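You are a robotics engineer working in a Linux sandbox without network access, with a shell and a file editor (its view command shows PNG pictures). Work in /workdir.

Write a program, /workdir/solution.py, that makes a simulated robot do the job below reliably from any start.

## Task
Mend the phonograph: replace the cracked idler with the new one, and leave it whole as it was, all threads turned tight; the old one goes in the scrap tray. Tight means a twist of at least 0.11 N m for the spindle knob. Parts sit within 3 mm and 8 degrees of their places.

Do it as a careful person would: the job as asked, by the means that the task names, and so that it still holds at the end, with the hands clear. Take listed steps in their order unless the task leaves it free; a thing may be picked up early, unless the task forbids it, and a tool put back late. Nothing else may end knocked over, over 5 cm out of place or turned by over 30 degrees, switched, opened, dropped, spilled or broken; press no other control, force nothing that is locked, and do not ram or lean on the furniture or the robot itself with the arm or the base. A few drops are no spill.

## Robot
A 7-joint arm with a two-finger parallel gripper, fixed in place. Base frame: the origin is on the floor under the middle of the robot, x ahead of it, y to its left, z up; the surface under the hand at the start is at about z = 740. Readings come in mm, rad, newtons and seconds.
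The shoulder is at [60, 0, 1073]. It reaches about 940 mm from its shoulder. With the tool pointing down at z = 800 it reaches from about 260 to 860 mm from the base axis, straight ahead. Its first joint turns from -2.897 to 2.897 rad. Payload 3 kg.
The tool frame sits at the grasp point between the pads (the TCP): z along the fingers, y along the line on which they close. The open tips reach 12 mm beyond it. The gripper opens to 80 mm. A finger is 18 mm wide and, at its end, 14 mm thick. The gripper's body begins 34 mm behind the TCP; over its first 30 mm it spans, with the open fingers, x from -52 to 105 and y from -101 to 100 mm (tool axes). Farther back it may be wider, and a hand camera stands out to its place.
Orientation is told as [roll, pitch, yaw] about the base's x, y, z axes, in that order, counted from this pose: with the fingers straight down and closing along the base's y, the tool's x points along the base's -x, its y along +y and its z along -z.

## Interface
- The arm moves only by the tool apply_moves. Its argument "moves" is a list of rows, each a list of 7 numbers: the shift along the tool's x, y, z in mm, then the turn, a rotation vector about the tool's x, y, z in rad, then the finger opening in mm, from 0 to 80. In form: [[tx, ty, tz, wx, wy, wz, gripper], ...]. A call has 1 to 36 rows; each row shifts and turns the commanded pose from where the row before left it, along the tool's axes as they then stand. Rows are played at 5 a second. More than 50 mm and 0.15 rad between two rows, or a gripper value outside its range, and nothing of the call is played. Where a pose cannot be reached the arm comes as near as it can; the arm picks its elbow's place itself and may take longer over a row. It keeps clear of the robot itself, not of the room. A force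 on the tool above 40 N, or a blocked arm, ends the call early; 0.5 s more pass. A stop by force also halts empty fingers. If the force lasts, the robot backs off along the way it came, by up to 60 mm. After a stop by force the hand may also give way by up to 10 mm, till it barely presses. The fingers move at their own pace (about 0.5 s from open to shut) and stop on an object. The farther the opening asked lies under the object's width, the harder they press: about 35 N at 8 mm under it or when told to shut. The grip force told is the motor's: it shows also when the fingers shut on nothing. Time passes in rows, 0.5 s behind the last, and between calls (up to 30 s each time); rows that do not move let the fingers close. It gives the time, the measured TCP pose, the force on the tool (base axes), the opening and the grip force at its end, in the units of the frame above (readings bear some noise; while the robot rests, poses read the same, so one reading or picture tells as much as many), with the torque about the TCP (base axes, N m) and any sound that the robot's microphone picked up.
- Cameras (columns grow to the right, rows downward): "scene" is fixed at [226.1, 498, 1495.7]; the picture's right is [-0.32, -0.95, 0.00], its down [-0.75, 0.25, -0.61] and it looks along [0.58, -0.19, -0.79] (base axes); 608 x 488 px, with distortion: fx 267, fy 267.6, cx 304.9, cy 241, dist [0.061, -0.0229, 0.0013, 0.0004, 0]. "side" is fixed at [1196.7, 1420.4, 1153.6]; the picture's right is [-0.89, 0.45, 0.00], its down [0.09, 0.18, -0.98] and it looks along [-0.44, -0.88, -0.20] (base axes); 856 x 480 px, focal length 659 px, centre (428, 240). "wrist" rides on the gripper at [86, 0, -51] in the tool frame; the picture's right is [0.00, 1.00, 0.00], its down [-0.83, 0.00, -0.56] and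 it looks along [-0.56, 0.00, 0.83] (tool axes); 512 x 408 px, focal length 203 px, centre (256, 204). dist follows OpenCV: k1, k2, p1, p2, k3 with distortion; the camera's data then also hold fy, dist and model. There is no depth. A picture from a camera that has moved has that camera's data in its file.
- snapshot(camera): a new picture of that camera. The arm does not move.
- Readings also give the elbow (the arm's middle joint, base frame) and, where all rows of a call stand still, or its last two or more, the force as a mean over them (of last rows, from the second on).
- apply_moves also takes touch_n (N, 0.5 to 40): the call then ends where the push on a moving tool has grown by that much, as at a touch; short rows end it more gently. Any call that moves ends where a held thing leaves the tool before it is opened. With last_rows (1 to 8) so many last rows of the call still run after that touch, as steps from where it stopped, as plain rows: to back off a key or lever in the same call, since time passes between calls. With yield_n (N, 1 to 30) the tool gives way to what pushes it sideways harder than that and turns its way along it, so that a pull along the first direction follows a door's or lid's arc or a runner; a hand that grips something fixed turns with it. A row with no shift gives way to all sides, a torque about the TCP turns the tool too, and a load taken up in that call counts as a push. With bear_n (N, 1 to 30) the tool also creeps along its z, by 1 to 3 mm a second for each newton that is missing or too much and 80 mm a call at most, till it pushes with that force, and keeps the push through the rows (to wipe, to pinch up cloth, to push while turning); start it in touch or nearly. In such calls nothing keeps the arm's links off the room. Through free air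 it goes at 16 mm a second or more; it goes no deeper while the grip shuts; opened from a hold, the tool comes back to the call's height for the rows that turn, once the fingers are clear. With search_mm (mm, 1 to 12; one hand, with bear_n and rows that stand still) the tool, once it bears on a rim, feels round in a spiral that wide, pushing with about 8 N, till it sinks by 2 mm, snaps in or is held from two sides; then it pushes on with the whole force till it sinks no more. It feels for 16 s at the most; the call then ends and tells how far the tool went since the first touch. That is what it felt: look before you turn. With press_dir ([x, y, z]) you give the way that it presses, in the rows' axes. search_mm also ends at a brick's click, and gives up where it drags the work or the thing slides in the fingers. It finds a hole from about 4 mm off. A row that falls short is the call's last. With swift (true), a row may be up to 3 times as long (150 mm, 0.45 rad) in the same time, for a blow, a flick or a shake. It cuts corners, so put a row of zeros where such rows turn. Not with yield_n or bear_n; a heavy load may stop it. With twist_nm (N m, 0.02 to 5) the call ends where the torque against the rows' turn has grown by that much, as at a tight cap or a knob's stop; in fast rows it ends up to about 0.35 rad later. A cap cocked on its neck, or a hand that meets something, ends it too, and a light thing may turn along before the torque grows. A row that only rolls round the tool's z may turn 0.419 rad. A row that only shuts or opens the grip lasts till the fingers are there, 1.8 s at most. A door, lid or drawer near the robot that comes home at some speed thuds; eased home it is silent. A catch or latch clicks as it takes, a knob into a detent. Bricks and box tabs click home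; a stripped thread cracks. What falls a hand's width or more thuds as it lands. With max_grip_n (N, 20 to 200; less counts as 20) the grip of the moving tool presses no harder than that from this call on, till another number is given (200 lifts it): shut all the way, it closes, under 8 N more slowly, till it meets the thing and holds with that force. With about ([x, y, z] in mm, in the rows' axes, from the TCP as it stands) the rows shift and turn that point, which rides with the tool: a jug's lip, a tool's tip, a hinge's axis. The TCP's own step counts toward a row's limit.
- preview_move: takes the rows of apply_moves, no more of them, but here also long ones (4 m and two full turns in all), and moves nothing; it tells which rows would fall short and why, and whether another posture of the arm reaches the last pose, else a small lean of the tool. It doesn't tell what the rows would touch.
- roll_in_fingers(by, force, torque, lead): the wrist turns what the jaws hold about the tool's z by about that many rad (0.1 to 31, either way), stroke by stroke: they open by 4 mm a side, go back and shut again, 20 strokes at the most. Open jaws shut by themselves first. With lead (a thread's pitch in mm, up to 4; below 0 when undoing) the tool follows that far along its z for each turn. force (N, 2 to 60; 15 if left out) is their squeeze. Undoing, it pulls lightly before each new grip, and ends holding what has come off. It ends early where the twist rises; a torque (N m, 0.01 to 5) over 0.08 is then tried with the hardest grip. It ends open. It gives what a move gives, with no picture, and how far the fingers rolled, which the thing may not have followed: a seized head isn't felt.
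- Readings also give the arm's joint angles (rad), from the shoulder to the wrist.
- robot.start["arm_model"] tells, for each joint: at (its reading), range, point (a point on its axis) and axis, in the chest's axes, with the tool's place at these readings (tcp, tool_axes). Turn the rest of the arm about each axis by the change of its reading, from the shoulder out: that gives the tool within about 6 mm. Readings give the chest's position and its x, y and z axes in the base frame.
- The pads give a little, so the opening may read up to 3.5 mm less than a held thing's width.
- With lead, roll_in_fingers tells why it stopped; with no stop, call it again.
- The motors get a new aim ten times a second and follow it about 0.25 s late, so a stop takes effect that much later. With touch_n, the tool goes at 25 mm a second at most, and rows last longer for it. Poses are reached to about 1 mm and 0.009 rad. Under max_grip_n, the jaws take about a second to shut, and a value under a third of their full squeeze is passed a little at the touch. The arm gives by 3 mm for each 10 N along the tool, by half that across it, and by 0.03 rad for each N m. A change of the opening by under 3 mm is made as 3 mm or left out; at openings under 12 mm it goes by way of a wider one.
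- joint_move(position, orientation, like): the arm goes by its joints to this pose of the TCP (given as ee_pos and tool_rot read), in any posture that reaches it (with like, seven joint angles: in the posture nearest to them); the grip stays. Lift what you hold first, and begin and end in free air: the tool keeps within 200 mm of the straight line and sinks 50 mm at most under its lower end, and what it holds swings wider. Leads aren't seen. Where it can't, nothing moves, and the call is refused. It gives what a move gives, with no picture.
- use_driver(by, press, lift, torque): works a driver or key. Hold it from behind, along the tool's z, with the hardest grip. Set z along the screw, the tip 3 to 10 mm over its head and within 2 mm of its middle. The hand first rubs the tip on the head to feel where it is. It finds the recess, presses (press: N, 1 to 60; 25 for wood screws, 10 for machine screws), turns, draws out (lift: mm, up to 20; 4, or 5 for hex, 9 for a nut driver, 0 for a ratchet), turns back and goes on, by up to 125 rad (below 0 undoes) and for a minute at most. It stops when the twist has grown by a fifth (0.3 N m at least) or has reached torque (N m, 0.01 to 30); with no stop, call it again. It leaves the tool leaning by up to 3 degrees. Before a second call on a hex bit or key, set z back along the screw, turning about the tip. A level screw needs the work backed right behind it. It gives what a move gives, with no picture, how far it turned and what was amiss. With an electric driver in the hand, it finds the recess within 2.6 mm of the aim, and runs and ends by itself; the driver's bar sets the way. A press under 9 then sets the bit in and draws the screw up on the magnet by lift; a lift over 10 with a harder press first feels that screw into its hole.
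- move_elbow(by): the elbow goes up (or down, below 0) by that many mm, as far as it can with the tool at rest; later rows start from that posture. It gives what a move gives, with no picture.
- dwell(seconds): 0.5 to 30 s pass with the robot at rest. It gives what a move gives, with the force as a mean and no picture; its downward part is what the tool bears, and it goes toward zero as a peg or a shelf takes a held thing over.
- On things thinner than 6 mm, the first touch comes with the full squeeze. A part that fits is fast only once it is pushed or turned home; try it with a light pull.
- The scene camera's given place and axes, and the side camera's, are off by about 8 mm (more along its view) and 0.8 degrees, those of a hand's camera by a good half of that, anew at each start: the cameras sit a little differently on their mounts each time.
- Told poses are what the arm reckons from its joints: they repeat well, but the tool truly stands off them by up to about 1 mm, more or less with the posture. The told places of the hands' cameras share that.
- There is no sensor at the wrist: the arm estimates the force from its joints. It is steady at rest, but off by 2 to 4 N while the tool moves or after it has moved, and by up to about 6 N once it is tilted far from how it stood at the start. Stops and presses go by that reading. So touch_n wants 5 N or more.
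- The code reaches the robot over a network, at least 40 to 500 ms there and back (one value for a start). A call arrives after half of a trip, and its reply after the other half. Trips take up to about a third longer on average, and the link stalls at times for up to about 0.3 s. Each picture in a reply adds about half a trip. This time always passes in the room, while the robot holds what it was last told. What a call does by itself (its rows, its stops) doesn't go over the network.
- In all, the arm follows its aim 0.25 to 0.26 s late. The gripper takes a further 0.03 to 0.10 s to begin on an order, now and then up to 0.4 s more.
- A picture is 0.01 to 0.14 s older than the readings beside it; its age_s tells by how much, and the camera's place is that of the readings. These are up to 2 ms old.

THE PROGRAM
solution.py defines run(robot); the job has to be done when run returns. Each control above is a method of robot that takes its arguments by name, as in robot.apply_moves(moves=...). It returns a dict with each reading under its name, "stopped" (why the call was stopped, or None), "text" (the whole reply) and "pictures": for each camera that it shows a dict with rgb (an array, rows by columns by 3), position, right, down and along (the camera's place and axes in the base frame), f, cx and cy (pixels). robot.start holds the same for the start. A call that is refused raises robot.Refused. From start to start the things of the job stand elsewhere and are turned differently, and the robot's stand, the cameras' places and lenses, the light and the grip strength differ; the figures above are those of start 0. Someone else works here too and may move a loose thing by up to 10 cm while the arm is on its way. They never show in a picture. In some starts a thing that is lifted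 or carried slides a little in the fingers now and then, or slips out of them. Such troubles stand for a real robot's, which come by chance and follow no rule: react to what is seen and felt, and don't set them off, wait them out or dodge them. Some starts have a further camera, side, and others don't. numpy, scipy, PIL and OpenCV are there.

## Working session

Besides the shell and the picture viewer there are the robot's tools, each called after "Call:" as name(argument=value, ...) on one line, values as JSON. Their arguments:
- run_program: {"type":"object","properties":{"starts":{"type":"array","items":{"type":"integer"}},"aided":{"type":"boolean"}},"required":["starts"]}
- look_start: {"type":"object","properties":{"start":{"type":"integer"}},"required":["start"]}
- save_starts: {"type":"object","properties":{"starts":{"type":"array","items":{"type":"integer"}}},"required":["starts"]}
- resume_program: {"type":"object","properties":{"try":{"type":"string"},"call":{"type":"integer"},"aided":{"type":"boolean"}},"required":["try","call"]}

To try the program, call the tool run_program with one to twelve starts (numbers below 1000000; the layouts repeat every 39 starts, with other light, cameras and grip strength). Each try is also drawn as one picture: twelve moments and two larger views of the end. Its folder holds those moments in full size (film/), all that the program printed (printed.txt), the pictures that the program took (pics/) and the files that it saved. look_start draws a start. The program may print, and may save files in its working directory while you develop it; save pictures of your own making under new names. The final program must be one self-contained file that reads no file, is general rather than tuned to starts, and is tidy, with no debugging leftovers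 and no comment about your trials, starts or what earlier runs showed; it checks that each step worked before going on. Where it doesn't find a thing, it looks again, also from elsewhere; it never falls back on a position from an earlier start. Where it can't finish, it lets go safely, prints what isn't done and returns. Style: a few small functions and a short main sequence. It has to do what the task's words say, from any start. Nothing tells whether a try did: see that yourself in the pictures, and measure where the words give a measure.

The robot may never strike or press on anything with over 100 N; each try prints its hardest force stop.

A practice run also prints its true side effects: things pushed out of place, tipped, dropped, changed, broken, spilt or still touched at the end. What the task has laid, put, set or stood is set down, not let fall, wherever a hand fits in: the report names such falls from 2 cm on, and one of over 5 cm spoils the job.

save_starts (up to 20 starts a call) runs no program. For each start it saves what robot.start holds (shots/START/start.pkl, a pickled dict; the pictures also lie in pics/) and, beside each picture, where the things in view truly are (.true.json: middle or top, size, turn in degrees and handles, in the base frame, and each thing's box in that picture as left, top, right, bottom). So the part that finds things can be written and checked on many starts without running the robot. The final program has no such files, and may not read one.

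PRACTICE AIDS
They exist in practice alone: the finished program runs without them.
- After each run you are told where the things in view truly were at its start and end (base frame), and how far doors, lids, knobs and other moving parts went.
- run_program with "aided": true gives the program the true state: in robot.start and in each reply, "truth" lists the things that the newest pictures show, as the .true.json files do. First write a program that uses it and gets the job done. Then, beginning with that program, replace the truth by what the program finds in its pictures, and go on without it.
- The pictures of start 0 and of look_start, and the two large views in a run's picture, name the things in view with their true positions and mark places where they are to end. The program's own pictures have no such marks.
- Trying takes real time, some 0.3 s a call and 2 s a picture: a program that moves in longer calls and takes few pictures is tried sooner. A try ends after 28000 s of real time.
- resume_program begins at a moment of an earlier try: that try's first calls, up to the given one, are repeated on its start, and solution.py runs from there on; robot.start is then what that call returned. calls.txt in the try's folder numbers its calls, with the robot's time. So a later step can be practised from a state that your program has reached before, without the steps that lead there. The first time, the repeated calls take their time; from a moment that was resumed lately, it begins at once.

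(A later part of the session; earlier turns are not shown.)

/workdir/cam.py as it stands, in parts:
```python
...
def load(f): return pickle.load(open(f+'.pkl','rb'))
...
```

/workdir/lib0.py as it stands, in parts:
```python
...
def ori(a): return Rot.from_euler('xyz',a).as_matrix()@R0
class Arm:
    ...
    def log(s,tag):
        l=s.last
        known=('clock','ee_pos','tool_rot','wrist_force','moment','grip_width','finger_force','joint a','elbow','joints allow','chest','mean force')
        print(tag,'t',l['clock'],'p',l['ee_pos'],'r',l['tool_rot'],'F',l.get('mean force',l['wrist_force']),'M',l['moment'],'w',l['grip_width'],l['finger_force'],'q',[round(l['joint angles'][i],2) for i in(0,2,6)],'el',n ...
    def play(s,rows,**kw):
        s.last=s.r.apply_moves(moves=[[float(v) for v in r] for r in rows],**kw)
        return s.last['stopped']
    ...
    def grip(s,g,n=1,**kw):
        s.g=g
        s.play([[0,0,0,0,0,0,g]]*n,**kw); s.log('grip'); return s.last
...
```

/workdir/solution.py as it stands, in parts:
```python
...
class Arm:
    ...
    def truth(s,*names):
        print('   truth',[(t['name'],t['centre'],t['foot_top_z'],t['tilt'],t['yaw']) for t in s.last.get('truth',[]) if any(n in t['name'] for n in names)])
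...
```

```bash
cd /workdir && cat > t.py <<'EOF'
def run(robot):
    a=Arm(robot); a.g=0
    def T():
        r=robot.snapshot(camera='wrist'); print('   truth',[(t['name'][-7:],t['centre'],t['foot_top_z'],t['tilt'],t['yaw']) for t in r['truth'] if 'knob' in t['name'] or 'case' in t['name'] or 'plat' in t['name']])
    a.last=robot.roll_in_fingers(by=4,torque=0.2,lead=1.0,force=30); a.log('roll'); T()
    a.grip(0)
    for i in range(8):
        st=a.play([[0,0,0,0,0,.03,0]]*2+[[0,0,0,0,0,0,0]]*2); a.log('step'); T()
        if st: break
EOF
cat lib0.py t.py > solution.py
```

```text
(no output)
```

Call:
resume_program(try="015_start0", call=230, aided=true)

```text
start 0: the program ran to its end; ended at 511 s after 19 calls; force stops 0; side effects: rp knob is still touched; picture: runs/016_start0/film.png
truly, at the start (base frame, mm): phonograph case middle [630.0, 284.0, 797.0], turned 94.0 degrees; new idler middle [667.0, 485.0, 753.0], turned 90.0 degrees; phonograph platter middle [628.0, 243.0, 814.0], turned 94.0 degrees; spindle knob middle [628.0, 243.0, 844.0], turned 94.0 degrees; scrap tray top [597.0, 605.0, 753.0], turned 90.0 degrees; phonograph leaflet middle [372.0, 275.0, 873.0], turned 90.0 degrees; project board middle [637.0, 275.0, 744.0], turned 90.0 degrees
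truly, at the end (base frame, mm): phonograph case middle [630.0, 283.0, 797.0], turned 94.0 degrees; phonograph platter middle [628.0, 242.0, 814.0], turned 98.0 degrees; spindle knob middle [628.0, 242.0, 844.0], turned 90.0 degrees; cracked idler middle [603.0, 607.0, 757.0], turned 109.0 degrees; scrap tray top [597.0, 605.0, 753.0], turned 90.0 degrees; project board middle [637.0, 275.0, 744.0], turned 90.0 degrees; phonograph leaflet middle [363.0, 273.0, 873.0], turned 89.0 degrees; scrap tray middle [597.0, 605.0, 761.0], turned 90.0 degrees
 0, 90.0)]
step t 499.2 p [626.6, 243.4, 852.3] r [0.0, -0.005, -0.578] F [-1.63, 0.21, -0.73] M [-0.13, -0.22, 0.33] w 27.0 34.9 q [0.54, -0.13, 0.92] el [ 260  106 1309] 
   truth [('ph case', [630.0, 283.0, 797.0], [749.0, 846.0], 0, 94.0), ('platter', [628.0, 242.0, 814.0], [793.0, 836.0], 0, 98.0), ('le knob', [628.0, 242.0, 844.0], [836.0, 852.0], 0, 90.0)]
step t 501.1 p [626.7, 243.3, 852.3] r [-0.002, -0.007, -0.64] F [-1.63, 0.4, -1.21] M [-0.14, -0.07, 0.26] w 27.0 35.0 q [0.55, -0.14, 0.98] el [ 259  107 1309] 
   truth [('ph case', [630.0, 283.0, 797.0], [749.0, 846.0], 0, 94.0), ('platter', [628.0, 242.0, 814.0], [793.0, 836.0], 0, 98.0), ('le knob', [628.0, 242.0, 844.0], [836.0, 852.0], 0, 90.0)]
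step t 503.0 p [626.5, 243.5, 852.2] r [0.003, -0.005, -0.698] F [-2.57, 0.58, -1.38] M [-0.16, -0.24, 0.36] w 27.0 34.6 q [0.56, -0.15, 1.03] el [ 259  108 1309] 
   truth [('ph case', [630.0, 283.0, 797.0], [749.0, 846.0], 0, 94.0), ('platter', [628.0, 242.0, 814.0], [793.0, 836.0], 0, 98.0), ('le knob', [628.0, 242.0, 844.0], [836.0, 853.0], 0, 90.0)]
step t 504.8 p [626.5, 243.5, 852.2] r [0.004, -0.005, -0.765] F [-1.83, -0.24, -1.29] M [-0.27, -0.09, 0.32] w 26.8 35.6 q [0.56, -0.16, 1.09] el [ 258  110 1308] 
   truth [('ph case', [630.0, 283.0, 797.0], [749.0, 846.0], 0, 94.0), ('platter', [628.0, 242.0, 814.0], [793.0, 836.0], 0, 98.0), ('le knob', [628.0, 242.0, 844.0], [836.0, 853.0], 0, 90.0)]
step t 506.6 p [626.5, 243.5, 852.2] r [0.003, -0.004, -0.819] F [-0.89, 0.04, -0.96] M [-0.08, -0.16, 0.33] w 26.7 35.2 q [0.57, -0.17, 1.14] el [ 257  111 1308] 
   truth [('ph case', [630.0, 283.0, 797.0], [749.0, 846.0], 0, 94.0), ('platter', [628.0, 242.0, 814.0], [793.0, 836.0], 0, 98.0), ('le knob', [628.0, 242.0, 844.0], [836.0, 852.0], 0, 90.0)]
step t 508.5 p [626.5, 243.6, 852.2] r [0.002, -0.004, -0.882] F [-0.71, 1.54, -2.17] M [-0.24, 0.01, 0.32] w 26.5 35.0 q [0.59, -0.18, 1.2] el [ 257  113 1308] 
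   truth [('ph case', [630.0, 283.0, 797.0], [749.0, 846.0], 0, 94.0), ('platter', [628.0, 242.0, 814.0], [793.0, 836.0], 0, 98.0), ('le knob', [628.0, 242.0, 844.0], [836.0, 852.0], 0, 90.0)]
step t 510.4 p [626.5, 243.6, 852.3] r [0.0, -0.004, -0.935] F [-4.23, 1.51, -0.99] M [-0.28, 0.09, 0.3] w 26.4 34.4 q [0.6, -0.2, 1.25] el [ 256  114 1308] 
   truth [('ph case', [630.0, 283.0, 797.0], [749.0, 846.0], 0, 94.0), ('platter', [628.0, 242.0, 814.0], [793.0, 836.0], 0, 98.0), ('le knob', [628.0, 242.0, 844.0], [836.0, 852.0], 0, 90.0)]
```

```bash
cd /workdir; cat runs/016_start0/printed.txt | cut -c1-530 | head -20; tail -22 runs/016_start0/calls.txt
```

```text
roll t 493.9 p [626.8, 243.1, 852.2] r [0.002, -0.004, -0.47] F [-0.54, -0.57, -0.6] M [-0.06, -0.08, -0.24] w 42.1 0.1 q [0.51, -0.11, 0.82] el [ 261  103 1309] ['fingers rolled: 0.035', 'strokes: 2', 'stopped: the twist at the wrist rose to the torque asked for']
   truth [('ph case', [630.0, 283.0, 797.0], [749.0, 846.0], 0, 94.0), ('platter', [628.0, 242.0, 814.0], [793.0, 836.0], 0, 98.0), ('le knob', [628.0, 242.0, 844.0], [836.0, 852.0], 0, 92.0)]
grip t 495.8 p [626.8, 243.2, 852.3] r [0.002, -0.004, -0.47] F [-0.39, -0.56, -0.66] M [-0.08, -0.07, -0.22] w 27.0 35.0 q [0.51, -0.11, 0.82] el [ 261  103 1309] 
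step t 497.3 p [626.8, 243.2, 852.3] r [0.002, -0.005, -0.517] F [-0.79, 1.1, -0.69] M [-0.19, 0.04, 0.38] w 27.0 35.2 q [0.52, -0.12, 0.86] el [ 261  104 1309] 
   truth [('ph case', [630.0, 283.0, 797.0], [749.0, 846.0], 0, 94.0), ('platter', [628.0, 242.0, 814.0], [793.0, 836.0], 0, 98.0), ('le knob', [628.0, 242.0, 844.0], [836.0, 852.0], 0, 90.0)]
step t 499.2 p [626.6, 243.4, 852.3] r [0.0, -0.005, -0.578] F [-1.63, 0.21, -0.73] M [-0.13, -0.22, 0.33] w 27.0 34.9 q [0.54, -0.13, 0.92] el [ 260  106 1309] 
   truth [('ph case', [630.0, 283.0, 797.0], [749.0, 846.0], 0, 94.0), ('platter', [628.0, 242.0, 814.0], [793.0, 836.0], 0, 98.0), ('le knob', [628.0, 242.0, 844.0], [836.0, 852.0], 0, 90.0)]
step t 501.1 p [626.7, 243.3, 852.3] r [-0.002, -0.007, -0.64] F [-1.63, 0.4, -1.21] M [-0.14, -0.07, 0.26] w 27.0 35.0 q [0.55, -0.14, 0.98] el [ 259  107 1309] 
   truth [('ph case', [630.0, 283.0, 797.0], [749.0, 846.0], 0, 94.0), ('platter', [628.0, 242.0, 814.0], [793.0, 836.0], 0, 98.0), ('le knob', [628.0, 242.0, 844.0], [836.0, 852.0], 0, 90.0)]
step t 503.0 p [626.5, 243.5, 852.2] r [0.003, -0.005, -0.698] F [-2.57, 0.58, -1.38] M [-0.16, -0.24, 0.36] w 27.0 34.6 q [0.56, -0.15, 1.03] el [ 259  108 1309] 
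   truth [('ph case', [630.0, 283.0, 797.0], [749.0, 846.0], 0, 94.0), ('platter', [628.0, 242.0, 814.0], [793.0, 836.0], 0, 98.0), ('le knob', [628.0, 242.0, 844.0], [836.0, 853.0], 0, 90.0)]
step t 504.8 p [626.5, 243.5, 852.2] r [0.004, -0.005, -0.765] F [-1.83, -0.24, -1.29] M [-0.27, -0.09, 0.32] w 26.8 35.6 q [0.56, -0.16, 1.09] el [ 258  110 1308] 
   truth [('ph case', [630.0, 283.0, 797.0], [749.0, 846.0], 0, 94.0), ('platter', [628.0, 242.0, 814.0], [793.0, 836.0], 0, 98.0), ('le knob', [628.0, 242.0, 844.0], [836.0, 853.0], 0, 90.0)]
step t 506.6 p [626.5, 243.5, 852.2] r [0.003, -0.004, -0.819] F [-0.89, 0.04, -0.96] M [-0.08, -0.16, 0.33] w 26.7 35.2 q [0.57, -0.17, 1.14] el [ 257  111 1308] 
   truth [('ph case', [630.0, 283.0, 797.0], [749.0, 846.0], 0, 94.0), ('platter', [628.0, 242.0, 814.0], [793.0, 836.0], 0, 98.0), ('le knob', [628.0, 242.0, 844.0], [836.0, 852.0], 0, 90.0)]
step t 508.5 p [626.5, 243.6, 852.2] r [0.002, -0.004, -0.882] F [-0.71, 1.54, -2.17] M [-0.24, 0.01, 0.32] w 26.5 35.0 q [0.59, -0.18, 1.2] el [ 257  113 1308] 
   truth [('ph case', [630.0, 283.0, 797.0], [749.0, 846.0], 0, 94.0), ('platter', [628.0, 242.0, 814.0], [793.0, 836.0], 0, 98.0), ('le knob', [628.0, 242.0, 844.0], [836.0, 852.0], 0, 90.0)]
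step t 510.4 p [626.5, 243.6, 852.3] r [0.0, -0.004, -0.935] F [-4.23, 1.51, -0.99] M [-0.28, 0.09, 0.3] w 26.4 34.4 q [0.6, -0.2, 1.25] el [ 256  114 1308] 
   truth [('ph case', [630.0, 283.0, 797.0], [749.0, 846.0], 0, 94.0), ('platter', [628.0, 242.0, 814.0], [793.0, 836.0], 0, 98.0), ('le knob', [628.0, 242.0, 844.0], [836.0, 852.0], 0, 90.0)]
228 478.8 s apply_moves
229 479.9 s apply_moves
230 482.8 s apply_moves
231 493.9 s roll_in_fingers
232 494.1 s snapshot
233 495.8 s apply_moves
234 497.3 s apply_moves
235 497.6 s snapshot
236 499.2 s apply_moves
237 499.4 s snapshot
238 501.1 s apply_moves
239 501.3 s snapshot
240 503.0 s apply_moves
241 503.2 s snapshot
242 504.8 s apply_moves
243 505.0 s snapshot
244 506.6 s apply_moves
245 506.9 s snapshot
246 508.5 s apply_moves
247 508.8 s snapshot
248 510.4 s apply_moves
249 510.6 s snapshot
```

```bash
cd /workdir && python3 - <<'EOF'
import json,pickle,glob,os,numpy as np
for s in range(39):
    st=pickle.load(open(f'shots/{s}/start.pkl','rb'))
    T={}
    for f in glob.glob(f'shots/{s}/pics/*.true.json'):
        for t in json.load(open(f))['things']: T[t['name']]=t
    g=lambda k:([int(v) for v in T[k].get('centre',T[k].get('top'))] if k in T else None)
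    r=lambda k:(int(np.hypot(g(k)[0]-60,g(k)[1])) if k in T else None)
    print(s,[int(v) for v in st['ee_pos']],'B',g('project board'),'pl',g('phonograph platter'),r('phonograph platter'),T.get('phonograph case',{}).get('yaw'),'id',g('new idler'),r('new idler'),'tr',g('scrap tray'),r('scrap tray'),'lf',g('phonograph leaflet'),[k for k in T if k not in('phonograph platter','new idler','scrap tray','phonograph leaflet','phonograph case','spindle knob','project board')])
st=pickle.load(open(f'shots/0/start.pkl','rb')); print(st['arm_model']); print(st.keys())
EOF
```

```text
0 [402, 113, 1071] B [637, 275, 744] pl [628, 243, 814] 617 94.0 id [667, 485, 753] 776 tr [597, 605, 753] 808 lf [372, 275, 873] []
1 [374, 87, 1120] B None pl [657, 235, 814] 641 92.0 id [667, 485, 753] 776 tr [597, 605, 753] 808 lf [372, 275, 873] []
2 [478, -14, 1102] B [637, 125, 744] pl [654, 95, 814] 601 87.0 id [667, 335, 753] 693 tr [597, 455, 753] 703 lf [372, 125, 873] []
3 [374, -168, 1082] B None pl [729, 141, 814] 683 94.0 id [767, 385, 753] 805 tr [697, 505, 753] 812 lf [472, 175, 873] []
4 [531, -128, 1051] B None pl [694, 148, 814] 651 83.0 id [717, 385, 753] 761 tr [647, 505, 753] 774 lf [422, 175, 873] []
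5 [408, 171, 1069] B [637, 225, 744] pl [613, 200, 814] 588 85.0 id [667, 435, 753] 746 tr [597, 555, 753] 772 lf [372, 225, 873] []
6 [401, -146, 1049] B None pl [603, 157, 814] 565 88.0 id [667, 385, 753] 718 tr [597, 505, 753] 737 lf [372, 175, 873] []
7 [386, 292, 1124] B None pl [625, 190, 814] 596 96.0 id [667, 435, 753] 746 tr [597, 555, 753] 772 lf [372, 225, 873] []
8 [539, -150, 1101] B None pl [636, 245, 814] 625 99.0 id [667, 485, 753] 776 tr [597, 605, 753] 808 lf None []
9 [317, 461, 1068] B None pl [613, 252, 814] 607 84.0 id [667, 485, 753] 776 tr [597, 605, 761] 808 lf [372, 275, 873] []
10 [404, 387, 1034] B None pl [704, 158, 814] 663 89.0 id [767, 385, 753] 805 tr [697, 505, 761] 812 lf [472, 175, 873] []
11 [377, 120, 1066] B None pl [732, 35, 814] 672 90.0 id [767, 285, 753] 762 tr [697, 405, 753] 754 lf [472, 75, 873] []
12 [477, 184, 1045] B [637, 175, 744] pl [603, 134, 814] 559 88.0 id [667, 385, 753] 718 tr [597, 505, 761] 737 lf [372, 175, 873] []
13 [502, -191, 1022] B None pl [733, 91, 814] 679 89.0 id [767, 335, 753] 782 tr [697, 455, 753] 782 lf [472, 125, 873] []
14 [402, 81, 1093] B None pl [610, 232, 814] 596 90.0 id [667, 485, 753] 776 tr [597, 605, 753] 808 lf [372, 275, 873] []
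15 [529, -130, 1090] B None pl [671, 87, 814] 617 84.0 id [717, 335, 753] 737 tr [647, 455, 753] 742 lf [422, 125, 873] []
16 [360, 325, 1060] B None pl [736, 129, 814] 688 90.0 id [770, 380, 753] 805 tr [699, 499, 753] 810 lf [472, 175, 873] []
17 [223, 490, 1076] B None pl [707, 204, 814] 678 95.0 id [717, 435, 753] 787 tr [647, 555, 753] 807 lf [420, 186, 873] []
18 [306, 389, 1109] B None pl [658, 235, 814] 642 93.0 id [667, 485, 753] 776 tr [597, 605, 753] 808 lf [372, 275, 873] []
19 [347, -187, 1085] B None pl [711, 88, 814] 656 87.0 id [767, 335, 753] 782 tr [697, 455, 753] 782 lf [472, 125, 873] []
20 [423, 310, 1085] B None pl [811, 28, 814] 751 90.0 id [817, 285, 753] 808 tr [747, 405, 753] 797 lf [522, 75, 873] []
21 [162, 361, 1067] B None pl [691, 198, 814] 661 94.0 id [717, 435, 753] 787 tr [647, 555, 753] 807 lf [422, 225, 873] []
22 [407, 228, 1085] B None pl [709, 152, 814] 666 92.0 id [767, 385, 753] 805 tr [697, 505, 753] 812 lf [472, 175, 873] []
23 [387, 370, 1065] B [637, 175, 744] pl [633, 152, 814] 592 85.0 id [667, 385, 753] 718 tr [597, 505, 761] 737 lf [372, 175, 873] []
24 [481, 55, 1054] B [637, 225, 744] pl [660, 195, 814] 630 93.0 id [667, 435, 753] 746 tr [597, 555, 753] 772 lf [372, 225, 873] ['red t-shirt']
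25 [376, 282, 1044] B [637, 175, 744] pl [652, 142, 814] 608 89.0 id [667, 385, 753] 718 tr [597, 505, 761] 737 lf [372, 175, 873] []
26 [413, 253, 1073] B [637, 125, 744] pl [655, 99, 814] 603 86.0 id [667, 335, 753] 693 tr [597, 455, 761] 703 lf [372, 125, 873] []
27 [345, 404, 1093] B None pl [732, 135, 814] 685 90.0 id [767, 385, 753] 805 tr [697, 505, 753] 812 lf [472, 175, 873] []
28 [294, 385, 1116] B None pl [679, 101, 814] 627 97.0 id [717, 335, 753] 737 tr [647, 455, 753] 742 lf [422, 125, 873] []
29 [558, -19, 1056] B [687, 175, 744] pl [679, 142, 814] 635 92.0 id [717, 385, 753] 761 tr [647, 505, 753] 774 lf [422, 175, 873] []
30 [483, -161, 1105] B None pl [682, 85, 814] 627 90.0 id [717, 335, 753] 737 tr [647, 455, 753] 742 lf [422, 125, 873] []
31 [453, 273, 1038] B [687, 125, 744] pl [673, 97, 814] 620 82.0 id [717, 335, 753] 737 tr [647, 455, 761] 742 lf [422, 125, 873] []
32 [450, -109, 1113] B None pl [600, 87, 814] 546 92.0 id [667, 335, 753] 693 tr [597, 455, 753] 703 lf [372, 125, 873] []
33 [389, 130, 1125] B None pl [658, 256, 814] 650 88.0 id [667, 485, 753] 776 tr [597, 605, 753] 808 lf [372, 275, 873] []
34 [374, -167, 1099] B None pl [667, 150, 814] 625 97.0 id [717, 385, 753] 761 tr [647, 505, 753] 774 lf [422, 175, 873] []
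35 [330, 407, 1072] B None pl [712, 145, 814] 667 89.0 id [717, 385, 753] 761 tr [647, 505, 753] 774 lf [422, 175, 873] []
36 [419, -243, 1055] B None pl [710, 49, 814] 651 90.0 id [717, 285, 753] 716 tr [647, 405, 753] 713 lf [422, 75, 873] []
37 [465, -136, 1084] B None pl [632, 85, 814] 578 90.0 id [667, 335, 753] 693 tr [597, 455, 753] 703 lf [372, 125, 873] []
38 [470, 136, 1112] B [637, 125, 744] pl [632, 85, 814] 578 90.0 id [667, 335, 753] 693 tr [597, 455, 753] 703 lf [372, 125, 873] []
{'at': [0.3002, -0.58591, 0.02077, 2.63335, 0.00768, 1.0945, 0.3098], 'range': [[-2.86234, 2.86234], [-1.72788, 1.72788], [-2.86234, 2.86234], [0.10472, 3.03687], [-2.86234, 2.86234], [-0.57596, 3.12414], [-3.64774, 2.07694]], 'point': [[60.0, 0.0, 0.0], [60.0, 0.0, 0.0], [-106.9, -51.7, 263.3], [-41.8, -29.7, 308.9], [318.7, 87.5, 206.0], [318.7, 87.5, 206.0], [402.5, 114.2, 98.9]], 'axis': [[0.0, 0.0, 1.0], [-0.2956, 0.9553, 0.0], [-0.5283, -0.1635, 0.8332], [-0.3121, 0.95, -0.0115], [0.8457, 0.2723, -0.4589], [-0.3088, 0.9511, -0.0046], [0.001, -0.0045, -1.0]], 'slides': [False, False, False, False, False, False, False], 'tcp': [402.6, 113.7, -1.1], 'tool_axes': [[-1.0, -0.004, -0.001], [-0.004, 1.0, -0.0045], [0.001, -0.0045, -1.0]]}
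dict_keys(['stopped', 'text', 'clock', 'ee_pos', 'tool_rot', 'wrist_force', 'moment', 'grip_width', 'finger_force', 'joint angles', 'elbow', 'chest position', 'chest axes', 'pictures', 'arm_model'])
```

```bash
cd /workdir && grep -n "leant\|forearm" runs/00[6-9]*/printed.txt | cut -c1-420; grep -n "^go" runs/008_start0/printed.txt | cut -c1-230 | head -30;  grep -n "^go" runs/009_start0/printed.txt | cut -c1-230 | head -12
```

```text
runs/007_start0/printed.txt:37:go [597. 590. 790.] 3.75 t 277.3 p [604.7, 587.2, 827.6] r [-0.023, 0.007, -2.536] F [0.4, 0.4, -1.8] M [-0.16, 0.15, 0.03] w 41.9 34.7 q [0.56, 0.65, -2.75] STOP stopped in row 2: the arm was blocked (forearm on something outside); the commanded pose is now the measured one ['the forearm leant on something, up to 33 N']
runs/007_start0/printed.txt:59:the forearm leant on something, up to 33 N
runs/007_start0/printed.txt:63:stopped in row 2: the arm was blocked (forearm on something outside); the commanded pose is now the measured one
runs/009_start0/printed.txt:9:go [580. 190. 795.] 3.21 t 299.8 p [580.1, 189.6, 804.2] r [0.0, 0.379, -3.072] F [-3.1, -0.5, 3.6] M [-0.03, 0.01, 0.1] w 41.9 34.5 q [0.56, -0.3, -2.22] el [ 258   97 1314] ['the forearm leant on something, up to 13 N', 'stopped in row 7: TOUCH']
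1:go [666.3 288.8 865. ] 3.49 t 272.8 p [666.5, 288.7, 864.9] r [-0.005, -0.003, -2.791] F [0.7, 0.7, -1.6] M [-0.18, 0.18, -0.02] w 41.9 35.5 q [-0.16, 0.72, -2.69] el [ 332   10 1253] 
3:go [597. 605. 865.] 3.75 t 276.7 p [597.5, 605.8, 865.3] r [0.0, 0.274, -2.536] F [-1.9, 0.9, -0.5] M [-0.12, -0.1, 0.11] w 41.9 34.9 q [0.68, 0.26, -2.69] el [ 285  210 1183] 
4:go [597. 605. 790.] 3.75 t 278.6 p [597.8, 606.2, 791.6] r [-0.001, 0.274, -2.536] F [-0.7, 0.3, -0.3] M [-0.07, 0.11, -0.01] w 41.9 34.7 q [0.7, 0.23, -2.68] el [ 292  220 1138] 
5:go [597. 605. 760.] 3.75 t 280.9 p [597.8, 605.6, 769.9] r [-0.001, 0.272, -2.538] F [-1.0, 0.7, 1.4] M [-0.13, 0.12, 0.05] w 41.9 35.0 q [0.7, 0.23, -2.67] el [ 294  222 1123] ['stopped in row 8: TOUCH']
7:go [597. 605. 850.] 3.75 t 283.1 p [598.0, 605.2, 849.7] r [0.0, 0.271, -2.536] F [-0.9, 2.0, -0.1] M [-0.26, 0.22, -0.03] w 51.9 0.0 q [0.67, 0.27, -2.68] el [ 289  210 1174] 
8:go [666.5 485.5 850. ] 3.98 t 284.6 p [666.2, 485.8, 849.4] r [-0.007, 0.002, -2.304] F [-0.5, 0.9, -1.2] M [-0.2, 0.1, -0.09] w 59.9 0.1 q [0.46, 0.37, -3.17] el [ 327  165 1162] 
10:go [666.5 485.5 790. ] 3.98 t 286.1 p [667.1, 486.7, 790.3] r [-0.003, 0.003, -2.308] F [-0.7, 0.1, -0.5] M [-0.24, 0.01, 0.01] w 59.9 0.0 q [0.48, 0.35, -3.16] el [ 332  173 1126] 
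11:go [666.5 485.5 762.5] 3.98 t 288.4 p [666.2, 486.0, 762.4] r [-0.003, 0.002, -2.308] F [0.1, -1.1, 0.3] M [0.07, 0.09, -0.12] w 59.9 0.0 q [0.48, 0.34, -3.16] el [ 333  175 1108] 
13:go [666.5 485.5 865. ] 3.98 t 291.6 p [667.7, 485.7, 864.9] r [-0.003, 0.003, -2.308] F [0.5, 0.4, -0.7] M [-0.21, -0.03, 0.04] w 0.0 26.8 q [0.45, 0.38, -3.16] el [ 326  164 1168] 
14:go [666.3 288.8 865. ] 3.49 t 293.3 p [666.1, 288.9, 864.9] r [-0.004, 0.0, -2.796] F [-2.4, 1.8, -0.9] M [-0.24, -0.19, 0.15] w 0.0 26.6 q [0.18, 0.3, -2.9] el [ 305   69 1277] 
15:go [666.3 288.8 835. ] 3.49 t 294.3 p [666.3, 289.5, 835.1] r [-0.002, -0.002, -2.792] F [-1.4, 1.3, -0.5] M [-0.21, -0.13, 0.04] w 0.0 26.9 q [0.19, 0.29, -2.89] el [ 315   73 1263] 
16:go [666.3 288.8 828. ] 3.49 t 295.6 p [666.5, 289.4, 828.2] r [-0.002, -0.002, -2.792] F [-1.0, -0.3, -0.3] M [-0.09, -0.02, 0.03] w 0.0 27.4 q [0.19, 0.28, -2.88] el [ 318   74 1259] 
17:go [666.3 288.8 803. ] 3.49 t 297.2 p [666.8, 289.7, 821.1] r [-0.002, -0.002, -2.792] F [-1.1, 0.5, -0.8] M [-0.1, 0.03, 0.11] w 0.0 27.0 q [0.19, 0.28, -2.88] el [ 320   74 1256] ['stopped in row 4: TOUCH']
18:go [666.3 288.8 828. ] 3.49 t 298.1 p [666.4, 288.9, 827.8] r [-0.002, -0.002, -2.792] F [-0.4, 0.0, -1.5] M [-0.16, -0.06, 0.07] w 0.0 27.2 q [0.19, 0.29, -2.88] el [ 318   73 1259] 
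19:go [667.3 288.8 828. ] 3.49 t 299.1 p [667.1, 289.1, 827.5] r [-0.002, -0.002, -2.792] F [0.1, -0.9, -0.7] M [0.0, 0.02, 0.06] w 0.0 27.1 q [0.19, 0.29, -2.88] el [ 318   73 1259] 
20:go [667.3 288.8 803. ] 3.49 t 300.6 p [667.4, 289.2, 821.2] r [-0.002, -0.002, -2.792] F [1.1, -0.7, 1.1] M [-0.02, 0.36, 0.24] w 0.0 27.1 q [0.19, 0.28, -2.88] el [ 321   74 1255] ['stopped in row 4: TOUCH']
21:go [667.3 288.8 828. ] 3.49 t 301.6 p [667.2, 288.7, 827.3] r [-0.002, -0.003, -2.792] F [0.1, 0.9, -1.1] M [-0.12, 0.01, 0.03] w 0.0 27.2 q [0.19, 0.29, -2.88] el [ 319   73 1259] 
22:go [666.3 289.8 828. ] 3.49 t 302.5 p [666.1, 290.3, 828.4] r [-0.002, -0.002, -2.792] F [0.6, 2.4, -2.2] M [-0.29, 0.27, 0.0] w 0.0 27.8 q [0.19, 0.29, -2.88] el [ 318   73 1259] 
23:go [666.3 289.8 803. ] 3.49 t 304.1 p [666.4, 290.7, 821.3] r [-0.002, -0.002, -2.792] F [-1.4, 2.0, -2.3] M [-0.46, -0.1, 0.01] w 0.0 26.9 q [0.19, 0.29, -2.88] el [ 321   74 1255] ['stopped in row 4: TOUCH']
24:go [666.3 289.8 828. ] 3.49 t 305.0 p [666.4, 290.3, 827.9] r [-0.002, -0.002, -2.792] F [-1.4, 1.5, -1.6] M [-0.19, -0.05, 0.12] w 0.0 27.0 q [0.19, 0.29, -2.88] el [ 319   73 1259] 
25:go [664.8 288.8 828. ] 3.49 t 305.9 p [664.9, 289.7, 827.8] r [-0.002, -0.002, -2.792] F [-0.9, 1.2, -1.4] M [-0.24, -0.02, 0.06] w 0.0 26.7 q [0.18, 0.29, -2.88] el [ 318   72 1260] 
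26:go [664.8 288.8 803. ] 3.49 t 307.5 p [664.9, 289.7, 821.2] r [-0.002, -0.002, -2.792] F [-1.9, 0.6, 0.1] M [-0.21, -0.02, 0.1] w 0.0 26.4 q [0.18, 0.29, -2.88] el [ 320   73 1256] ['stopped in row 4: TOUCH']
27:go [664.8 288.8 828. ] 3.49 t 308.4 p [664.5, 289.5, 827.4] r [-0.002, -0.003, -2.792] F [-1.0, 1.0, -1.7] M [-0.29, -0.09, 0.05] w 0.0 27.5 q [0.18, 0.29, -2.88] el [ 318   72 1260] 
28:go [666.3 286.8 828. ] 3.49 t 309.4 p [666.4, 286.8, 827.6] r [-0.002, -0.002, -2.792] F [-0.5, 1.2, -2.1] M [-0.19, 0.07, 0.14] w 0.0 27.7 q [0.18, 0.29, -2.88] el [ 318   71 1260] 
29:go [666.3 286.8 803. ] 3.49 t 311.0 p [666.6, 287.3, 821.1] r [-0.002, -0.002, -2.792] F [-2.4, 1.0, 0.6] M [-0.33, -0.1, 0.01] w 0.0 26.9 q [0.18, 0.29, -2.88] el [ 321   72 1256] ['stopped in row 5: TOUCH']
30:go [666.3 286.8 828. ] 3.49 t 312.0 p [666.3, 287.2, 827.5] r [-0.002, -0.002, -2.792] F [0.7, 0.8, -2.1] M [-0.17, 0.26, 0.1] w 0.0 26.7 q [0.18, 0.3, -2.88] el [ 319   71 1259] 
31:go [668.8 288.8 828. ] 3.49 t 313.0 p [668.1, 288.9, 827.3] r [-0.002, -0.002, -2.792] F [-0.8, 1.3, -2.3] M [-0.39, -0.03, -0.03] w 0.0 27.3 q [0.18, 0.3, -2.88] el [ 320   71 1258] 
32:go [668.8 288.8 803. ] 3.49 t 314.6 p [668.4, 289.3, 821.3] r [-0.002, -0.003, -2.792] F [-1.2, 1.7, 0.0] M [-0.34, -0.14, -0.01] w 0.0 27.1 q [0.18, 0.3, -2.88] el [ 322   72 1254] ['stopped in row 4: TOUCH']
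33:go [668.8 288.8 828. ] 3.49 t 315.5 p [668.2, 289.1, 827.1] r [-0.002, -0.002, -2.792] F [-0.4, 1.6, -0.6] M [-0.23, -0.06, 0.15] w 0.0 27.6 q [0.18, 0.3, -2.88] el [ 320   71 1257] 
34:go [668.3 290.8 828. ] 3.49 t 316.5 p [667.9, 291.4, 827.5] r [-0.002, -0.002, -2.792] F [-0.8, 1.3, -0.6] M [-0.38, 0.05, 0.05] w 0.0 27.2 q [0.18, 0.3, -2.88] el [ 320   72 1257] 
1:go [690.3 557.8 800. ] 3.87 t 287.3 p [690.0, 557.2, 801.5] r [0.003, 0.379, -2.405] F [0.0, 0.8, -0.6] M [-0.19, -0.05, -0.12] w 59.5 0.1 q [0.54, 0.31, -2.97] el [ 325  187 1113] 
2:go [690.3 557.8 780. ] 3.87 t 288.7 p [689.9, 558.0, 779.9] r [0.002, 0.379, -2.403] F [-0.1, 0.5, -0.4] M [-0.2, 0.14, -0.04] w 59.5 0.1 q [0.55, 0.3, -2.97] el [ 325  190 1096] 
3:go [687.3 555.1 764.5] 3.87 t 290.3 p [686.8, 554.8, 764.6] r [0.002, 0.38, -2.403] F [-2.3, 2.6, 0.7] M [-0.25, -0.14, -0.07] w 59.5 0.0 q [0.55, 0.3, -2.96] el [ 325  190 1090] 
5:go [687.3 555.1 864.5] 3.87 t 293.7 p [686.3, 554.8, 864.7] r [0.002, 0.379, -2.403] F [-1.2, 1.0, -1.0] M [-0.13, 0.09, -0.14] w 41.9 35.0 q [0.53, 0.31, -2.98] el [ 319  179 1161] 
7:go [580. 190. 865.] 3.21 t 296.8 p [580.3, 189.6, 864.7] r [0.002, 0.38, -3.072] F [-0.7, 1.0, -0.4] M [-0.1, 0.01, 0.0] w 41.9 35.3 q [0.45, -0.16, -2.34] el [ 222   64 1349] 
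8:go [580. 190. 820.] 3.21 t 297.7 p [580.8, 189.3, 821.0] r [0.0, 0.382, -3.072] F [-0.9, -0.7, 0.9] M [-0.05, -0.1, 0.04] w 41.9 35.0 q [0.54, -0.27, -2.24] el [ 249   88 1324] 
9:go [580. 190. 795.] 3.21 t 299.8 p [580.1, 189.6, 804.2] r [0.0, 0.379, -3.072] F [-3.1, -0.5, 3.6] M [-0.03, 0.01, 0.1] w 41.9 34.5 q [0.56, -0.3, -2.22] el [ 258   97 1314] ['the forearm leant on something, up to 13 N', 'stopp
11:go [584. 190. 835.] 3.21 t 302.3 p [584.4, 190.1, 835.1] r [0.002, 0.0, -3.07] F [-0.3, 2.2, -2.0] M [-0.35, 0.1, -0.04] w 57.9 0.0 q [-0.0, 0.34, -2.68] el [ 265   27 1326] 
13:go [585.4 189.9 802.5] 3.21 t 304.4 p [585.6, 189.8, 801.6] r [0.004, 0.002, -3.07] F [-0.4, 1.2, 0.2] M [-0.14, 0.09, 0.15] w 57.9 0.2 q [0.02, 0.3, -2.64] el [ 284   29 1309] 
15:go [585.4 189.9 862. ] 3.21 t 307.6 p [585.6, 190.4, 861.8] r [0.004, 0.002, -3.07] F [-1.1, 1.9, -1.7] M [-0.23, -0.05, 0.03] w 42.0 35.0 q [-0.03, 0.37, -2.69] el [ 250   24 1337] 
16:go [666.3 289.  862. ] 3.49 t 309.0 p [667.1, 289.3, 862.0] r [0.005, 0.0, -2.793] F [-0.7, 1.9, -2.3] M [-0.32, -0.05, -0.05] w 42.0 35.2 q [0.12, 0.38, -2.85] el [ 311   60 1273] 
17:go [666.3 289.  835. ] 3.49 t 309.9 p [667.1, 289.5, 835.5] r [0.005, 0.002, -2.793] F [-1.2, 1.2, 0.3] M [-0.19, -0.06, 0.11] w 42.0 35.2 q [0.12, 0.36, -2.84] el [ 320   62 1260] 
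```

```bash
cd /workdir && sed -n 48,64p runs/007_start0/printed.txt | cut -c1-200; cat shots/0/pics/000_scene.true.json | python3 -c "
import json,sys
for t in json.load(sys.stdin)['things']: print(t)"
cat > armgeo.py <<'EOF'
import numpy as np
from lib0 import ori
S=np.array([60,0,1073.])
def wrist(p,R,elbow):
    z=R[:,2]; f=p-207*z
    w=f-88*np.array([1,0,0.])
    for i in range(20):
        # wrist offset is normal to tool z, in the plane of tool z and forearm axis
        u=w-elbow; u/=np.linalg.norm(u); n=(elbow-S)-((elbow-S)@u)*u; n/=np.linalg.norm(n)
        ax=u*np.cos(.2116)-n*np.sin(.2116)
        d=ax-(ax@z)*z; d/=np.linalg.norm(d); w=f-88*d
    return w,ax
def leaf(B):
    t=np.linspace(0,1,40)[:,None,None]; y=np.linspace(-210,210,85)[None,:,None]
    P=np.array([B[0]-320,B[1],1005])*(1-t)+np.array([B[0]-172,B[1],745])*t+y*np.array([0,1,0]); return P.reshape(-1,3)
def dist(w,ax,B):
    P=leaf(B); s=np.clip((w-P)@ax,0,384); D=np.linalg.norm(P-(w-s[:,None]*ax),axis=1); k=D.argmin(); return round(D[k]),round(s[k])
def solve(p,R,sw=0):
    az=np.arctan2(p[1],p[0]-60); el=S+[200*np.cos(az),200*np.sin(az),250]
    for i in range(30):
        w,ax=wrist(p,R,el); d=np.linalg.norm(w-S); u=(w-S)/d
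        c=(326.6**2+d*d-392.8**2)/(2*326.6*d)
        if c>1: c=1
        n=np.array([0,0,1.])-u[2]*u; n/=np.linalg.norm(n); n=n*np.cos(sw)+np.cross(n,u)*np.sin(sw)
        el=S+326.6*(u*c+n*max(1e-3,np.sqrt(1-c*c)))
    return w,ax,el,d
if __name__=='__main__':
    B=(637,275)
    for tag,p,a,el in [('contact 009',[580.1,189.6,804.2],[0,.379,-3.072],[258,97,1314]),('tray ok',[597.8,605.6,769.9],[0,.272,-2.538],[294,222,1123]),('idler ok',[666.2,486,762.4],[0,0,-2.308],[333,175,1108]),('far idler ok',[686.8,554.8,764.6],[0,.38,-2.403],[325,190,1090]),('009 before',[580.8,189.3,821],[0,.382,-3.072],[249,88,1324])]:
        w,ax=wrist(np.array(p),ori(a),np.array(el,float)); print(tag,np.round(w),round(np.linalg.norm(w-el)),dist(w,ax,B))
    for B in ((637,275),(687,225),(737,175),(737,125),(787,75),(637,125)):
        for name,off,z in (('idler',(30,210),763),('tray',(-40,330),768),('tray near',(-48,318),768)):
            p=np.array([B[0]+off[0],B[1]+off[1],z],float); az=np.arctan2(p[1],p[0]-60); o=[]
            for l in (0,.1,.2,.3,.4,.5):
                w,ax,el,d=solve(p,ori([0,l,az+np.pi])); o.append((round(d),round(el[2]),dist(w,ax,B)[0]))
            print(B,name,o)
EOF
python3 armgeo.py
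```

```text
                                     ^^^^^^^^^^^^^^^^^^^^^^^^^^^^^^^^^^
RuntimeError: clock: 277.3
ee_pos: [604.7, 587.2, 827.6]
tool_rot: [-0.023, 0.007, -2.536]
wrist_force: [0.4, 0.4, -1.8]
moment: [-0.16, 0.15, 0.03]
grip_width: 41.9
finger_force: 34.7
joint angles: [0.559, 1.307, 0.654, 0.726, -0.649, 1.237, -2.754]
elbow: [307.0, 213.0, 1092.0]
joints allow a turn about the tool's z of: [5.061, -0.873]
the forearm leant on something, up to 33 N
chest position: [-0.3, -0.2, 1073.1]
chest axes: [[1.0, 0.0, 0.0001], [0.0, 1.0, 0.0002], [-0.0001, -0.0002, 1.0]]
stops so far: 1
stopped in row 2: the arm was blocked (forearm on something outside); the commanded pose is now the measured one
{'name': 'phonograph case', 'centre': [630.0, 284.0, 797.0], 'size': [290.0, 220.0, 97.0], 'yaw': 94.0, 'tilt': 0, 'foot_top_z': [749.0, 846.0], 'box': [275, 226, 386, 313]}
{'name': 'new idler', 'centre': [667.0, 485.0, 753.0], 'size': [44.0, 44.0, 9.0], 'yaw': 90.0, 'tilt': 0, 'foot_top_z': [749.0, 758.0], 'box': [259, 269, 273, 283]}
{'name': 'phonograph platter', 'centre': [628.0, 243.0, 814.0], 'size': [175.0, 175.0, 43.0], 'yaw': 94.0, 'tilt': 0, 'foot_top_z': [793.0, 836.0], 'box': [314, 231, 370, 283]}
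{'name': 'spindle knob', 'centre': [628.0, 243.0, 844.0], 'size': [28.0, 28.0, 16.0], 'yaw': 94.0, 'tilt': 0, 'foot_top_z': [836.0, 852.0], 'box': [337, 243, 347, 254]}
{'name': 'scrap tray', 'top': [597.0, 605.0, 753.0], 'size': [104.0, 84.0], 'yaw': 90.0}
{'name': 'phonograph leaflet', 'centre': [372.0, 275.0, 873.0], 'size': [420.0, 193.0, 265.0], 'yaw': 90.0, 'tilt': 0, 'foot_top_z': [740.0, 1005.0], 'box': [282, 292, 500, 418]}
{'name': 'project board', 'centre': [637.0, 275.0, 744.0], 'size': [840.0, 320.0, 9.0], 'yaw': 90.0, 'tilt': 0, 'foot_top_z': [740.0, 749.0], 'box': [195, 205, 471, 361]}
contact 009 [423. 199. 965.] 399 (66, 92)
tray ok [513. 498. 948.] 393 (125, 212)
idler ok [606. 422. 969.] 393 (169, 302)
far idler ok [580. 438. 925.] 392 (143, 295)
009 before [423. 197. 981.] 400 (74, 79)
(637, 275) idler [(697, 1115, 156), (678, 1140, 161), (661, 1156, 159), (647, 1165, 153), (635, 1169, 138), (654, 1149, 100)]
(637, 275) tray [(729, 1029, 12), (709, 1084, 106), (692, 1116, 111), (677, 1132, 108), (664, 1141, 101), (664, 1136, 56)]
(637, 275) tray near [(713, 1074, 105), (695, 1116, 117), (678, 1137, 115), (663, 1150, 108), (650, 1156, 100), (659, 1144, 48)]
(687, 225) idler [(707, 1091, 129), (689, 1124, 140), (672, 1143, 139), (657, 1154, 134), (645, 1159, 125), (658, 1143, 89)]
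(687, 225) tray [(728, 1029, 9), (708, 1087, 95), (691, 1117, 99), (676, 1134, 94), (663, 1142, 86), (663, 1136, 45)]
(687, 225) tray near [(713, 1077, 95), (694, 1118, 105), (677, 1139, 102), (662, 1151, 95), (649, 1157, 85), (658, 1144, 40)]
(737, 175) idler [(726, 1027, 12), (706, 1090, 109), (689, 1118, 115), (674, 1133, 112), (661, 1141, 105), (664, 1133, 75)]
(737, 175) tray [(733, 1030, 7), (713, 1072, 76), (696, 1109, 83), (681, 1127, 78), (668, 1136, 70), (665, 1133, 37)]
(737, 175) tray near [(718, 1051, 71), (699, 1107, 89), (682, 1131, 87), (667, 1144, 80), (655, 1151, 70), (660, 1141, 34)]
(737, 125) idler [(702, 1104, 125), (684, 1132, 132), (667, 1149, 129), (652, 1159, 122), (639, 1164, 111), (656, 1146, 88)]
(737, 125) tray [(702, 1107, 102), (683, 1135, 104), (666, 1152, 98), (651, 1163, 89), (639, 1167, 76), (654, 1151, 72)]
(737, 125) tray near [(688, 1132, 109), (670, 1154, 106), (653, 1167, 98), (638, 1176, 87), (627, 1178, 66), (650, 1158, 79)]
(787, 75) idler [(730, 1027, 10), (710, 1080, 92), (693, 1112, 100), (678, 1128, 97), (665, 1137, 89), (666, 1131, 68)]
(787, 75) tray [(716, 1062, 70), (698, 1111, 83), (681, 1133, 80), (666, 1146, 72), (653, 1153, 61), (660, 1142, 67)]
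(787, 75) tray near [(703, 1103, 88), (685, 1133, 88), (668, 1150, 81), (653, 1161, 71), (640, 1166, 58), (655, 1150, 76)]
(637, 125) idler [(614, 1212, 200), (596, 1221, 190), (579, 1226, 179), (571, 1226, 151), (603, 1206, 152), (556, 1220, 141)]
(637, 125) tray [(624, 1206, 159), (605, 1216, 149), (589, 1223, 136), (575, 1225, 114), (604, 1206, 119), (628, 1191, 155)]
(637, 125) tray near [(610, 1217, 156), (592, 1226, 145), (575, 1232, 129), (567, 1231, 101), (600, 1211, 123), (624, 1198, 158)]
```

```bash
mkdir -p /workdir/src && cd /workdir/src && cat > a_head.py <<'EOF'
"""Mend the phonograph: swap the cracked idler for the new one and close it up again.

Lengths are in mm, angles in rad, all in the robot's base frame. The place of a
part is the middle of its underside.
"""
from dataclasses import dataclass

import cv2
import numpy as np
from scipy.optimize import least_squares
from scipy.spatial.transform import Rotation

UP = np.array([0.0, 0.0, 1.0])
SHOULDER = np.array([60.0, 0.0, 1073.0])
TIPS = 12.0                 # the finger tips stand out this far beyond the TCP
YAW_SPAN = (-1.9, 3.5)      # yaw that the wrist allows, counted from the arm's bearing
EASY_REACH = 695.0          # shoulder to wrist, with the elbow still well up
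FULL_REACH = 716.0


class Trouble(Exception):
    """A step did not work as it should."""


def tool_axes(angles):
    """The tool's axes as columns, for [roll, pitch, yaw]."""
    return Rotation.from_euler("xyz", angles).as_matrix() @ np.diag([-1.0, 1.0, -1.0])


def bearing(point):
    return np.arctan2(point[1], point[0] - SHOULDER[0])


def at_height(point, z):
    return np.array([point[0], point[1], z], float)


def apart(a, b):
    """Distance as seen from above."""
    return np.linalg.norm(np.asarray(a)[..., :2] - np.asarray(b)[..., :2], axis=-1)


def circle(radius, height=0.0, count=48):
    turn = np.linspace(0, 2 * np.pi, count, endpoint=False)
    return np.stack([radius * np.cos(turn), radius * np.sin(turn), np.full(count, height)], 1)


EOF
cat > b_arm.py <<'EOF'
# ---------------------------------------------------------------- the arm

class Arm:
    """Moves to absolute poses, keeping track of the commanded one."""

    def __init__(self, robot):
        self.robot = robot
        self.reply = robot.start
        self.opening = min(80.0, self.width)
        self.held = None
        self.aim, self.angles = self.position, self.measured_angles()

    @property
    def position(self):
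        return np.array(self.reply["ee_pos"], float)

    @property
    def width(self):
        return self.reply["grip_width"]

    def measured_angles(self):
        """Roll, pitch and yaw, the yaw counted through as the wrist has turned."""
        angles = np.array(self.reply["tool_rot"], float)
        wound = bearing(self.position) - self.reply["joint angles"][6]
        angles[2] += 2 * np.pi * np.round((wound - angles[2]) / (2 * np.pi))
        return angles

    def follow(self, gain=1.0):
        """Draw the commanded pose, as it is kept here, toward the measured one."""
        shift, turn = self.position - self.aim, self.measured_angles() - self.angles
        self.aim = self.aim + shift * np.where(abs(shift) > 2.0, 1.0, gain)
        self.angles = self.angles + turn * np.where(abs(turn) > 0.02, 1.0, gain)

    def play(self, rows, **options):
        """Play rows. True if a touch or a search, as asked for, ended them."""
        self.reply = self.robot.apply_moves(moves=np.array(rows, float).tolist(), **options)
        stop = self.reply["stopped"] or ""
        if "measured one" in stop:
            self.follow()
        if self.held and ("left the tool" in stop or self.width < self.held.width - 4):
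            part, self.held = self.held, None
            raise Trouble(f"the {part.name} slipped out of the fingers")
        if stop and not options:
            self.follow()
            raise Trouble(f"the arm was stopped ({stop})")
        return bool(stop)

    def rows_to(self, goal, angles, step):
        shift, turn = goal - self.aim, angles - self.angles
        count = int(max(1, np.ceil(np.linalg.norm(shift) / step), np.ceil(np.linalg.norm(turn) / 0.145)))
        axes = [tool_axes(self.angles + turn * i / count) for i in range(count + 1)]
        self.aim, self.angles = goal, angles
        return [[*(a.T @ shift / count), *Rotation.from_matrix(a.T @ b).as_rotvec(), self.opening]
                for a, b in zip(axes, axes[1:])]

    def move(self, goal, yaw=None, lean=None, opening=None, step=None):
        """Go straight to a pose through free air; a lean tips the fingers toward the camera's side."""
        if lean is None:
            lean = self.angles[1] if abs(self.angles[1]) > 0.04 else 0.0
        angles = np.array([0.0, lean, self.angles[2] if yaw is None else yaw])
        self.opening = self.opening if opening is None else opening
        for _ in range(2):
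            rows = self.rows_to(np.array(goal, float), angles, step or (25 if self.held else 45))
            for first in range(0, len(rows), 36):
                self.play(rows[first:first + 36])
            self.follow(0.3)
            if np.linalg.norm(self.position - goal) < 2.5:
                return
        raise Trouble("a pose is out of reach")

    def rise(self, z, step=None):
        if self.aim[2] < z - 1:
            self.move(at_height(self.aim, z), step=step)

    def feel(self, z, force=6.0, step=5.0):
        """Go straight down or up to height z. True if a touch came first."""
        rows = self.rows_to(at_height(self.aim, z), self.angles, step)
        touched = self.play(rows, touch_n=force)
        if touched:
            self.aim = at_height(self.aim, self.position[2])
        return touched

    def roll(self, by, rise=0.0, **options):
        """Turn the upright hand about its own axis, anticlockwise from above."""
        count = int(max(1, np.ceil(abs(by) / 0.417)))
        self.aim, self.angles = self.aim + rise * UP, self.angles + by * UP
        return self.play([[0, 0, -rise / count, 0, 0, -by / count, self.opening]] * count, **options)

    def stay(self, rows=1, **options):
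        return self.play([[0, 0, 0, 0, 0, 0, self.opening]] * rows, **options)

    def grip(self, opening):
        self.opening = opening
        self.stay()

    def raise_elbow(self):
        self.reply = self.robot.move_elbow(by=100)


def wrist_of(tcp, axes):
    """Where the wrist joint is for a pose of the tool."""
    outward = np.array([np.cos(bearing(tcp)), np.sin(bearing(tcp)), -0.5])
    outward -= (outward @ axes[:, 2]) * axes[:, 2]
    return tcp - 207 * axes[:, 2] - 88 * outward / np.linalg.norm(outward)


def hand_clearance(tcp, axes, opening, obstacles):
    """The gap between the hand and the nearest obstacle; obstacles are points on tops."""
    inner = opening / 2
    boxes = np.array([[-10, 10, inner, inner + 15, TIPS],       # x from, to, |y| from, to, z of the underside
                      [-13, 13, inner, inner + 28, -12],
                      [-24, 24, 0, 102, -34],
                      [-52, 0, 0, 19, -46],
                      [0, 105, 0, 20, -47]])[:, :, None]
    x, y, z = ((obstacles - tcp) @ axes).T
    gaps = np.array([np.maximum(boxes[:, 0] - x, x - boxes[:, 1]),
                     np.maximum(boxes[:, 2] - abs(y), abs(y) - boxes[:, 3]), z - boxes[:, 4]])
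    return (np.linalg.norm(np.maximum(gaps, 0), axis=0) + np.minimum(gaps.max(0), 0)).min()


EOF
cat > dbg.py <<'EOF'
# ---- development logging (not part of the final program)
import pickle as _pk
class Logged:
    def __init__(s, robot):
        s.r=robot; s.start=robot.start; s.Refused=robot.Refused; s.n=0; s.last=robot.start; s.truth={}
        s.note(robot.start)
    def note(s,r):
        for t in r.get('truth') or []: s.truth[t['name']]=t
    def __getattr__(s,name):
        def call(**kw):
            import sys
            r=getattr(s.r,name)(**kw); s.n+=1; s.note(r)
            f=sys._getframe(1); st=[]
            while f and f.f_code.co_name!='run' and len(st)<7: st.append(f.f_code.co_name); f=f.f_back
            tag='/'.join(x for x in st[::-1] if x not in('play',))
            if name=='snapshot':
                _pk.dump(dict(pic=r['pictures'][kw['camera']],ee=s.last['ee_pos'],rot=s.last['tool_rot'],w=s.last['grip_width'],truth=r.get('truth'),tag=tag),open('v%03d.pkl'%s.n,'wb'))
                print(s.n,tag,'snapshot'); return r
            s.last=l=r
            known=('clock','ee_pos','tool_rot','wrist_force','moment','grip_width','finger_force','joint a','elbow','joints allow','chest','mean force')
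            o={k:v for k,v in kw.items() if k!='moves'}
            print(s.n,tag,o or '','t',l['clock'],'p',l['ee_pos'],'r',l['tool_rot'],'F',l.get('mean force',l['wrist_force']),'Mz',l['moment'][2],'w',l['grip_width'],l['finger_force'],'q',[round(l['joint angles'][i],2) for i in(2,6)],'el',int(l['elbow'][2]),[x.replace('the force on the tool changed by as much as was asked; the commanded pose now lies on the row\'s line, as far along as the tool got','TOUCH') for x in l['text'].split('\n') if not x.startswith(known)] or '')
            return r
        return call
EOF
cat > ../collect.py <<'EOF'
def run(robot):
    robot=Logged(robot); arm=Arm(robot)
    snap=lambda: robot.snapshot(camera='wrist')
    T=lambda n:np.array(robot.truth[n].get('centre',robot.truth[n].get('top')),float)
    arm.rise(1090)
    arm.move([620,150,1090],0.0); snap()
    S=T('phonograph platter'); az=bearing(S)
    arm.move(at_height(S,975),az+0.6); snap()
    arm.move(at_height(S,882),az+1.0); snap()
    arm.roll(-1.45); snap()
    arm.roll(-1.45); snap()
    arm.move(at_height(S,870),opening=0); arm.feel(858,step=3); arm.move(at_height(S,890),opening=60)
    arm.roll(np.pi+1.9); snap()
    I=T('new idler')
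    arm.move(at_height(I*.6+S*.4,900),bearing(I)+np.pi); arm.raise_elbow(); snap()
    def leanfor(p):
        for l in np.arange(0,.7,.05):
            if np.linalg.norm(wrist_of(p,tool_axes([0,l,bearing(p)+np.pi]))-SHOULDER)<EASY_REACH+(5 if l==0 else 0): return l
        return .6
    for k in range(3):
        I=T('new idler'); y=bearing(I)+np.pi+.15; l=leanfor(at_height(I,763)); ax=tool_axes([0,l,y])
        z=749+1.5+12*np.cos(l)+9*np.sin(l); G=at_height(I,753.5)-ax[:,2]*(z-753.5)/np.cos(l)
        arm.move(at_height(G,880),y,l); arm.move(at_height(G,810)); snap()
        if apart(T('new idler'),I)>3: print('MOVED',I,T('new idler')); arm.rise(880); continue
        arm.move(at_height(G,778)); snap()
        if apart(T('new idler'),I)>3: print('MOVED',I,T('new idler')); arm.rise(880); continue
        arm.feel(G[2]); arm.grip(0); snap()
        arm.held=type('P',(),dict(name='idler',width=42))
        try:
            arm.rise(875); snap()
            Q=T('scrap tray')+[-8,-10,0]; l2=leanfor(at_height(Q,768))
            arm.move(at_height(Q,875),bearing(Q)+np.pi,l2); snap()
            arm.move(at_height(Q,790)); arm.feel(760); arm.held=None; arm.grip(52); arm.rise(830); snap()
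        except Trouble as e:
            print('TROUBLE',e); snap()
        break
EOF
cd /workdir && cat src/a_head.py src/b_arm.py src/dbg.py collect.py > solution.py && python3 -c "import solution"
```

```text
(no output)
```

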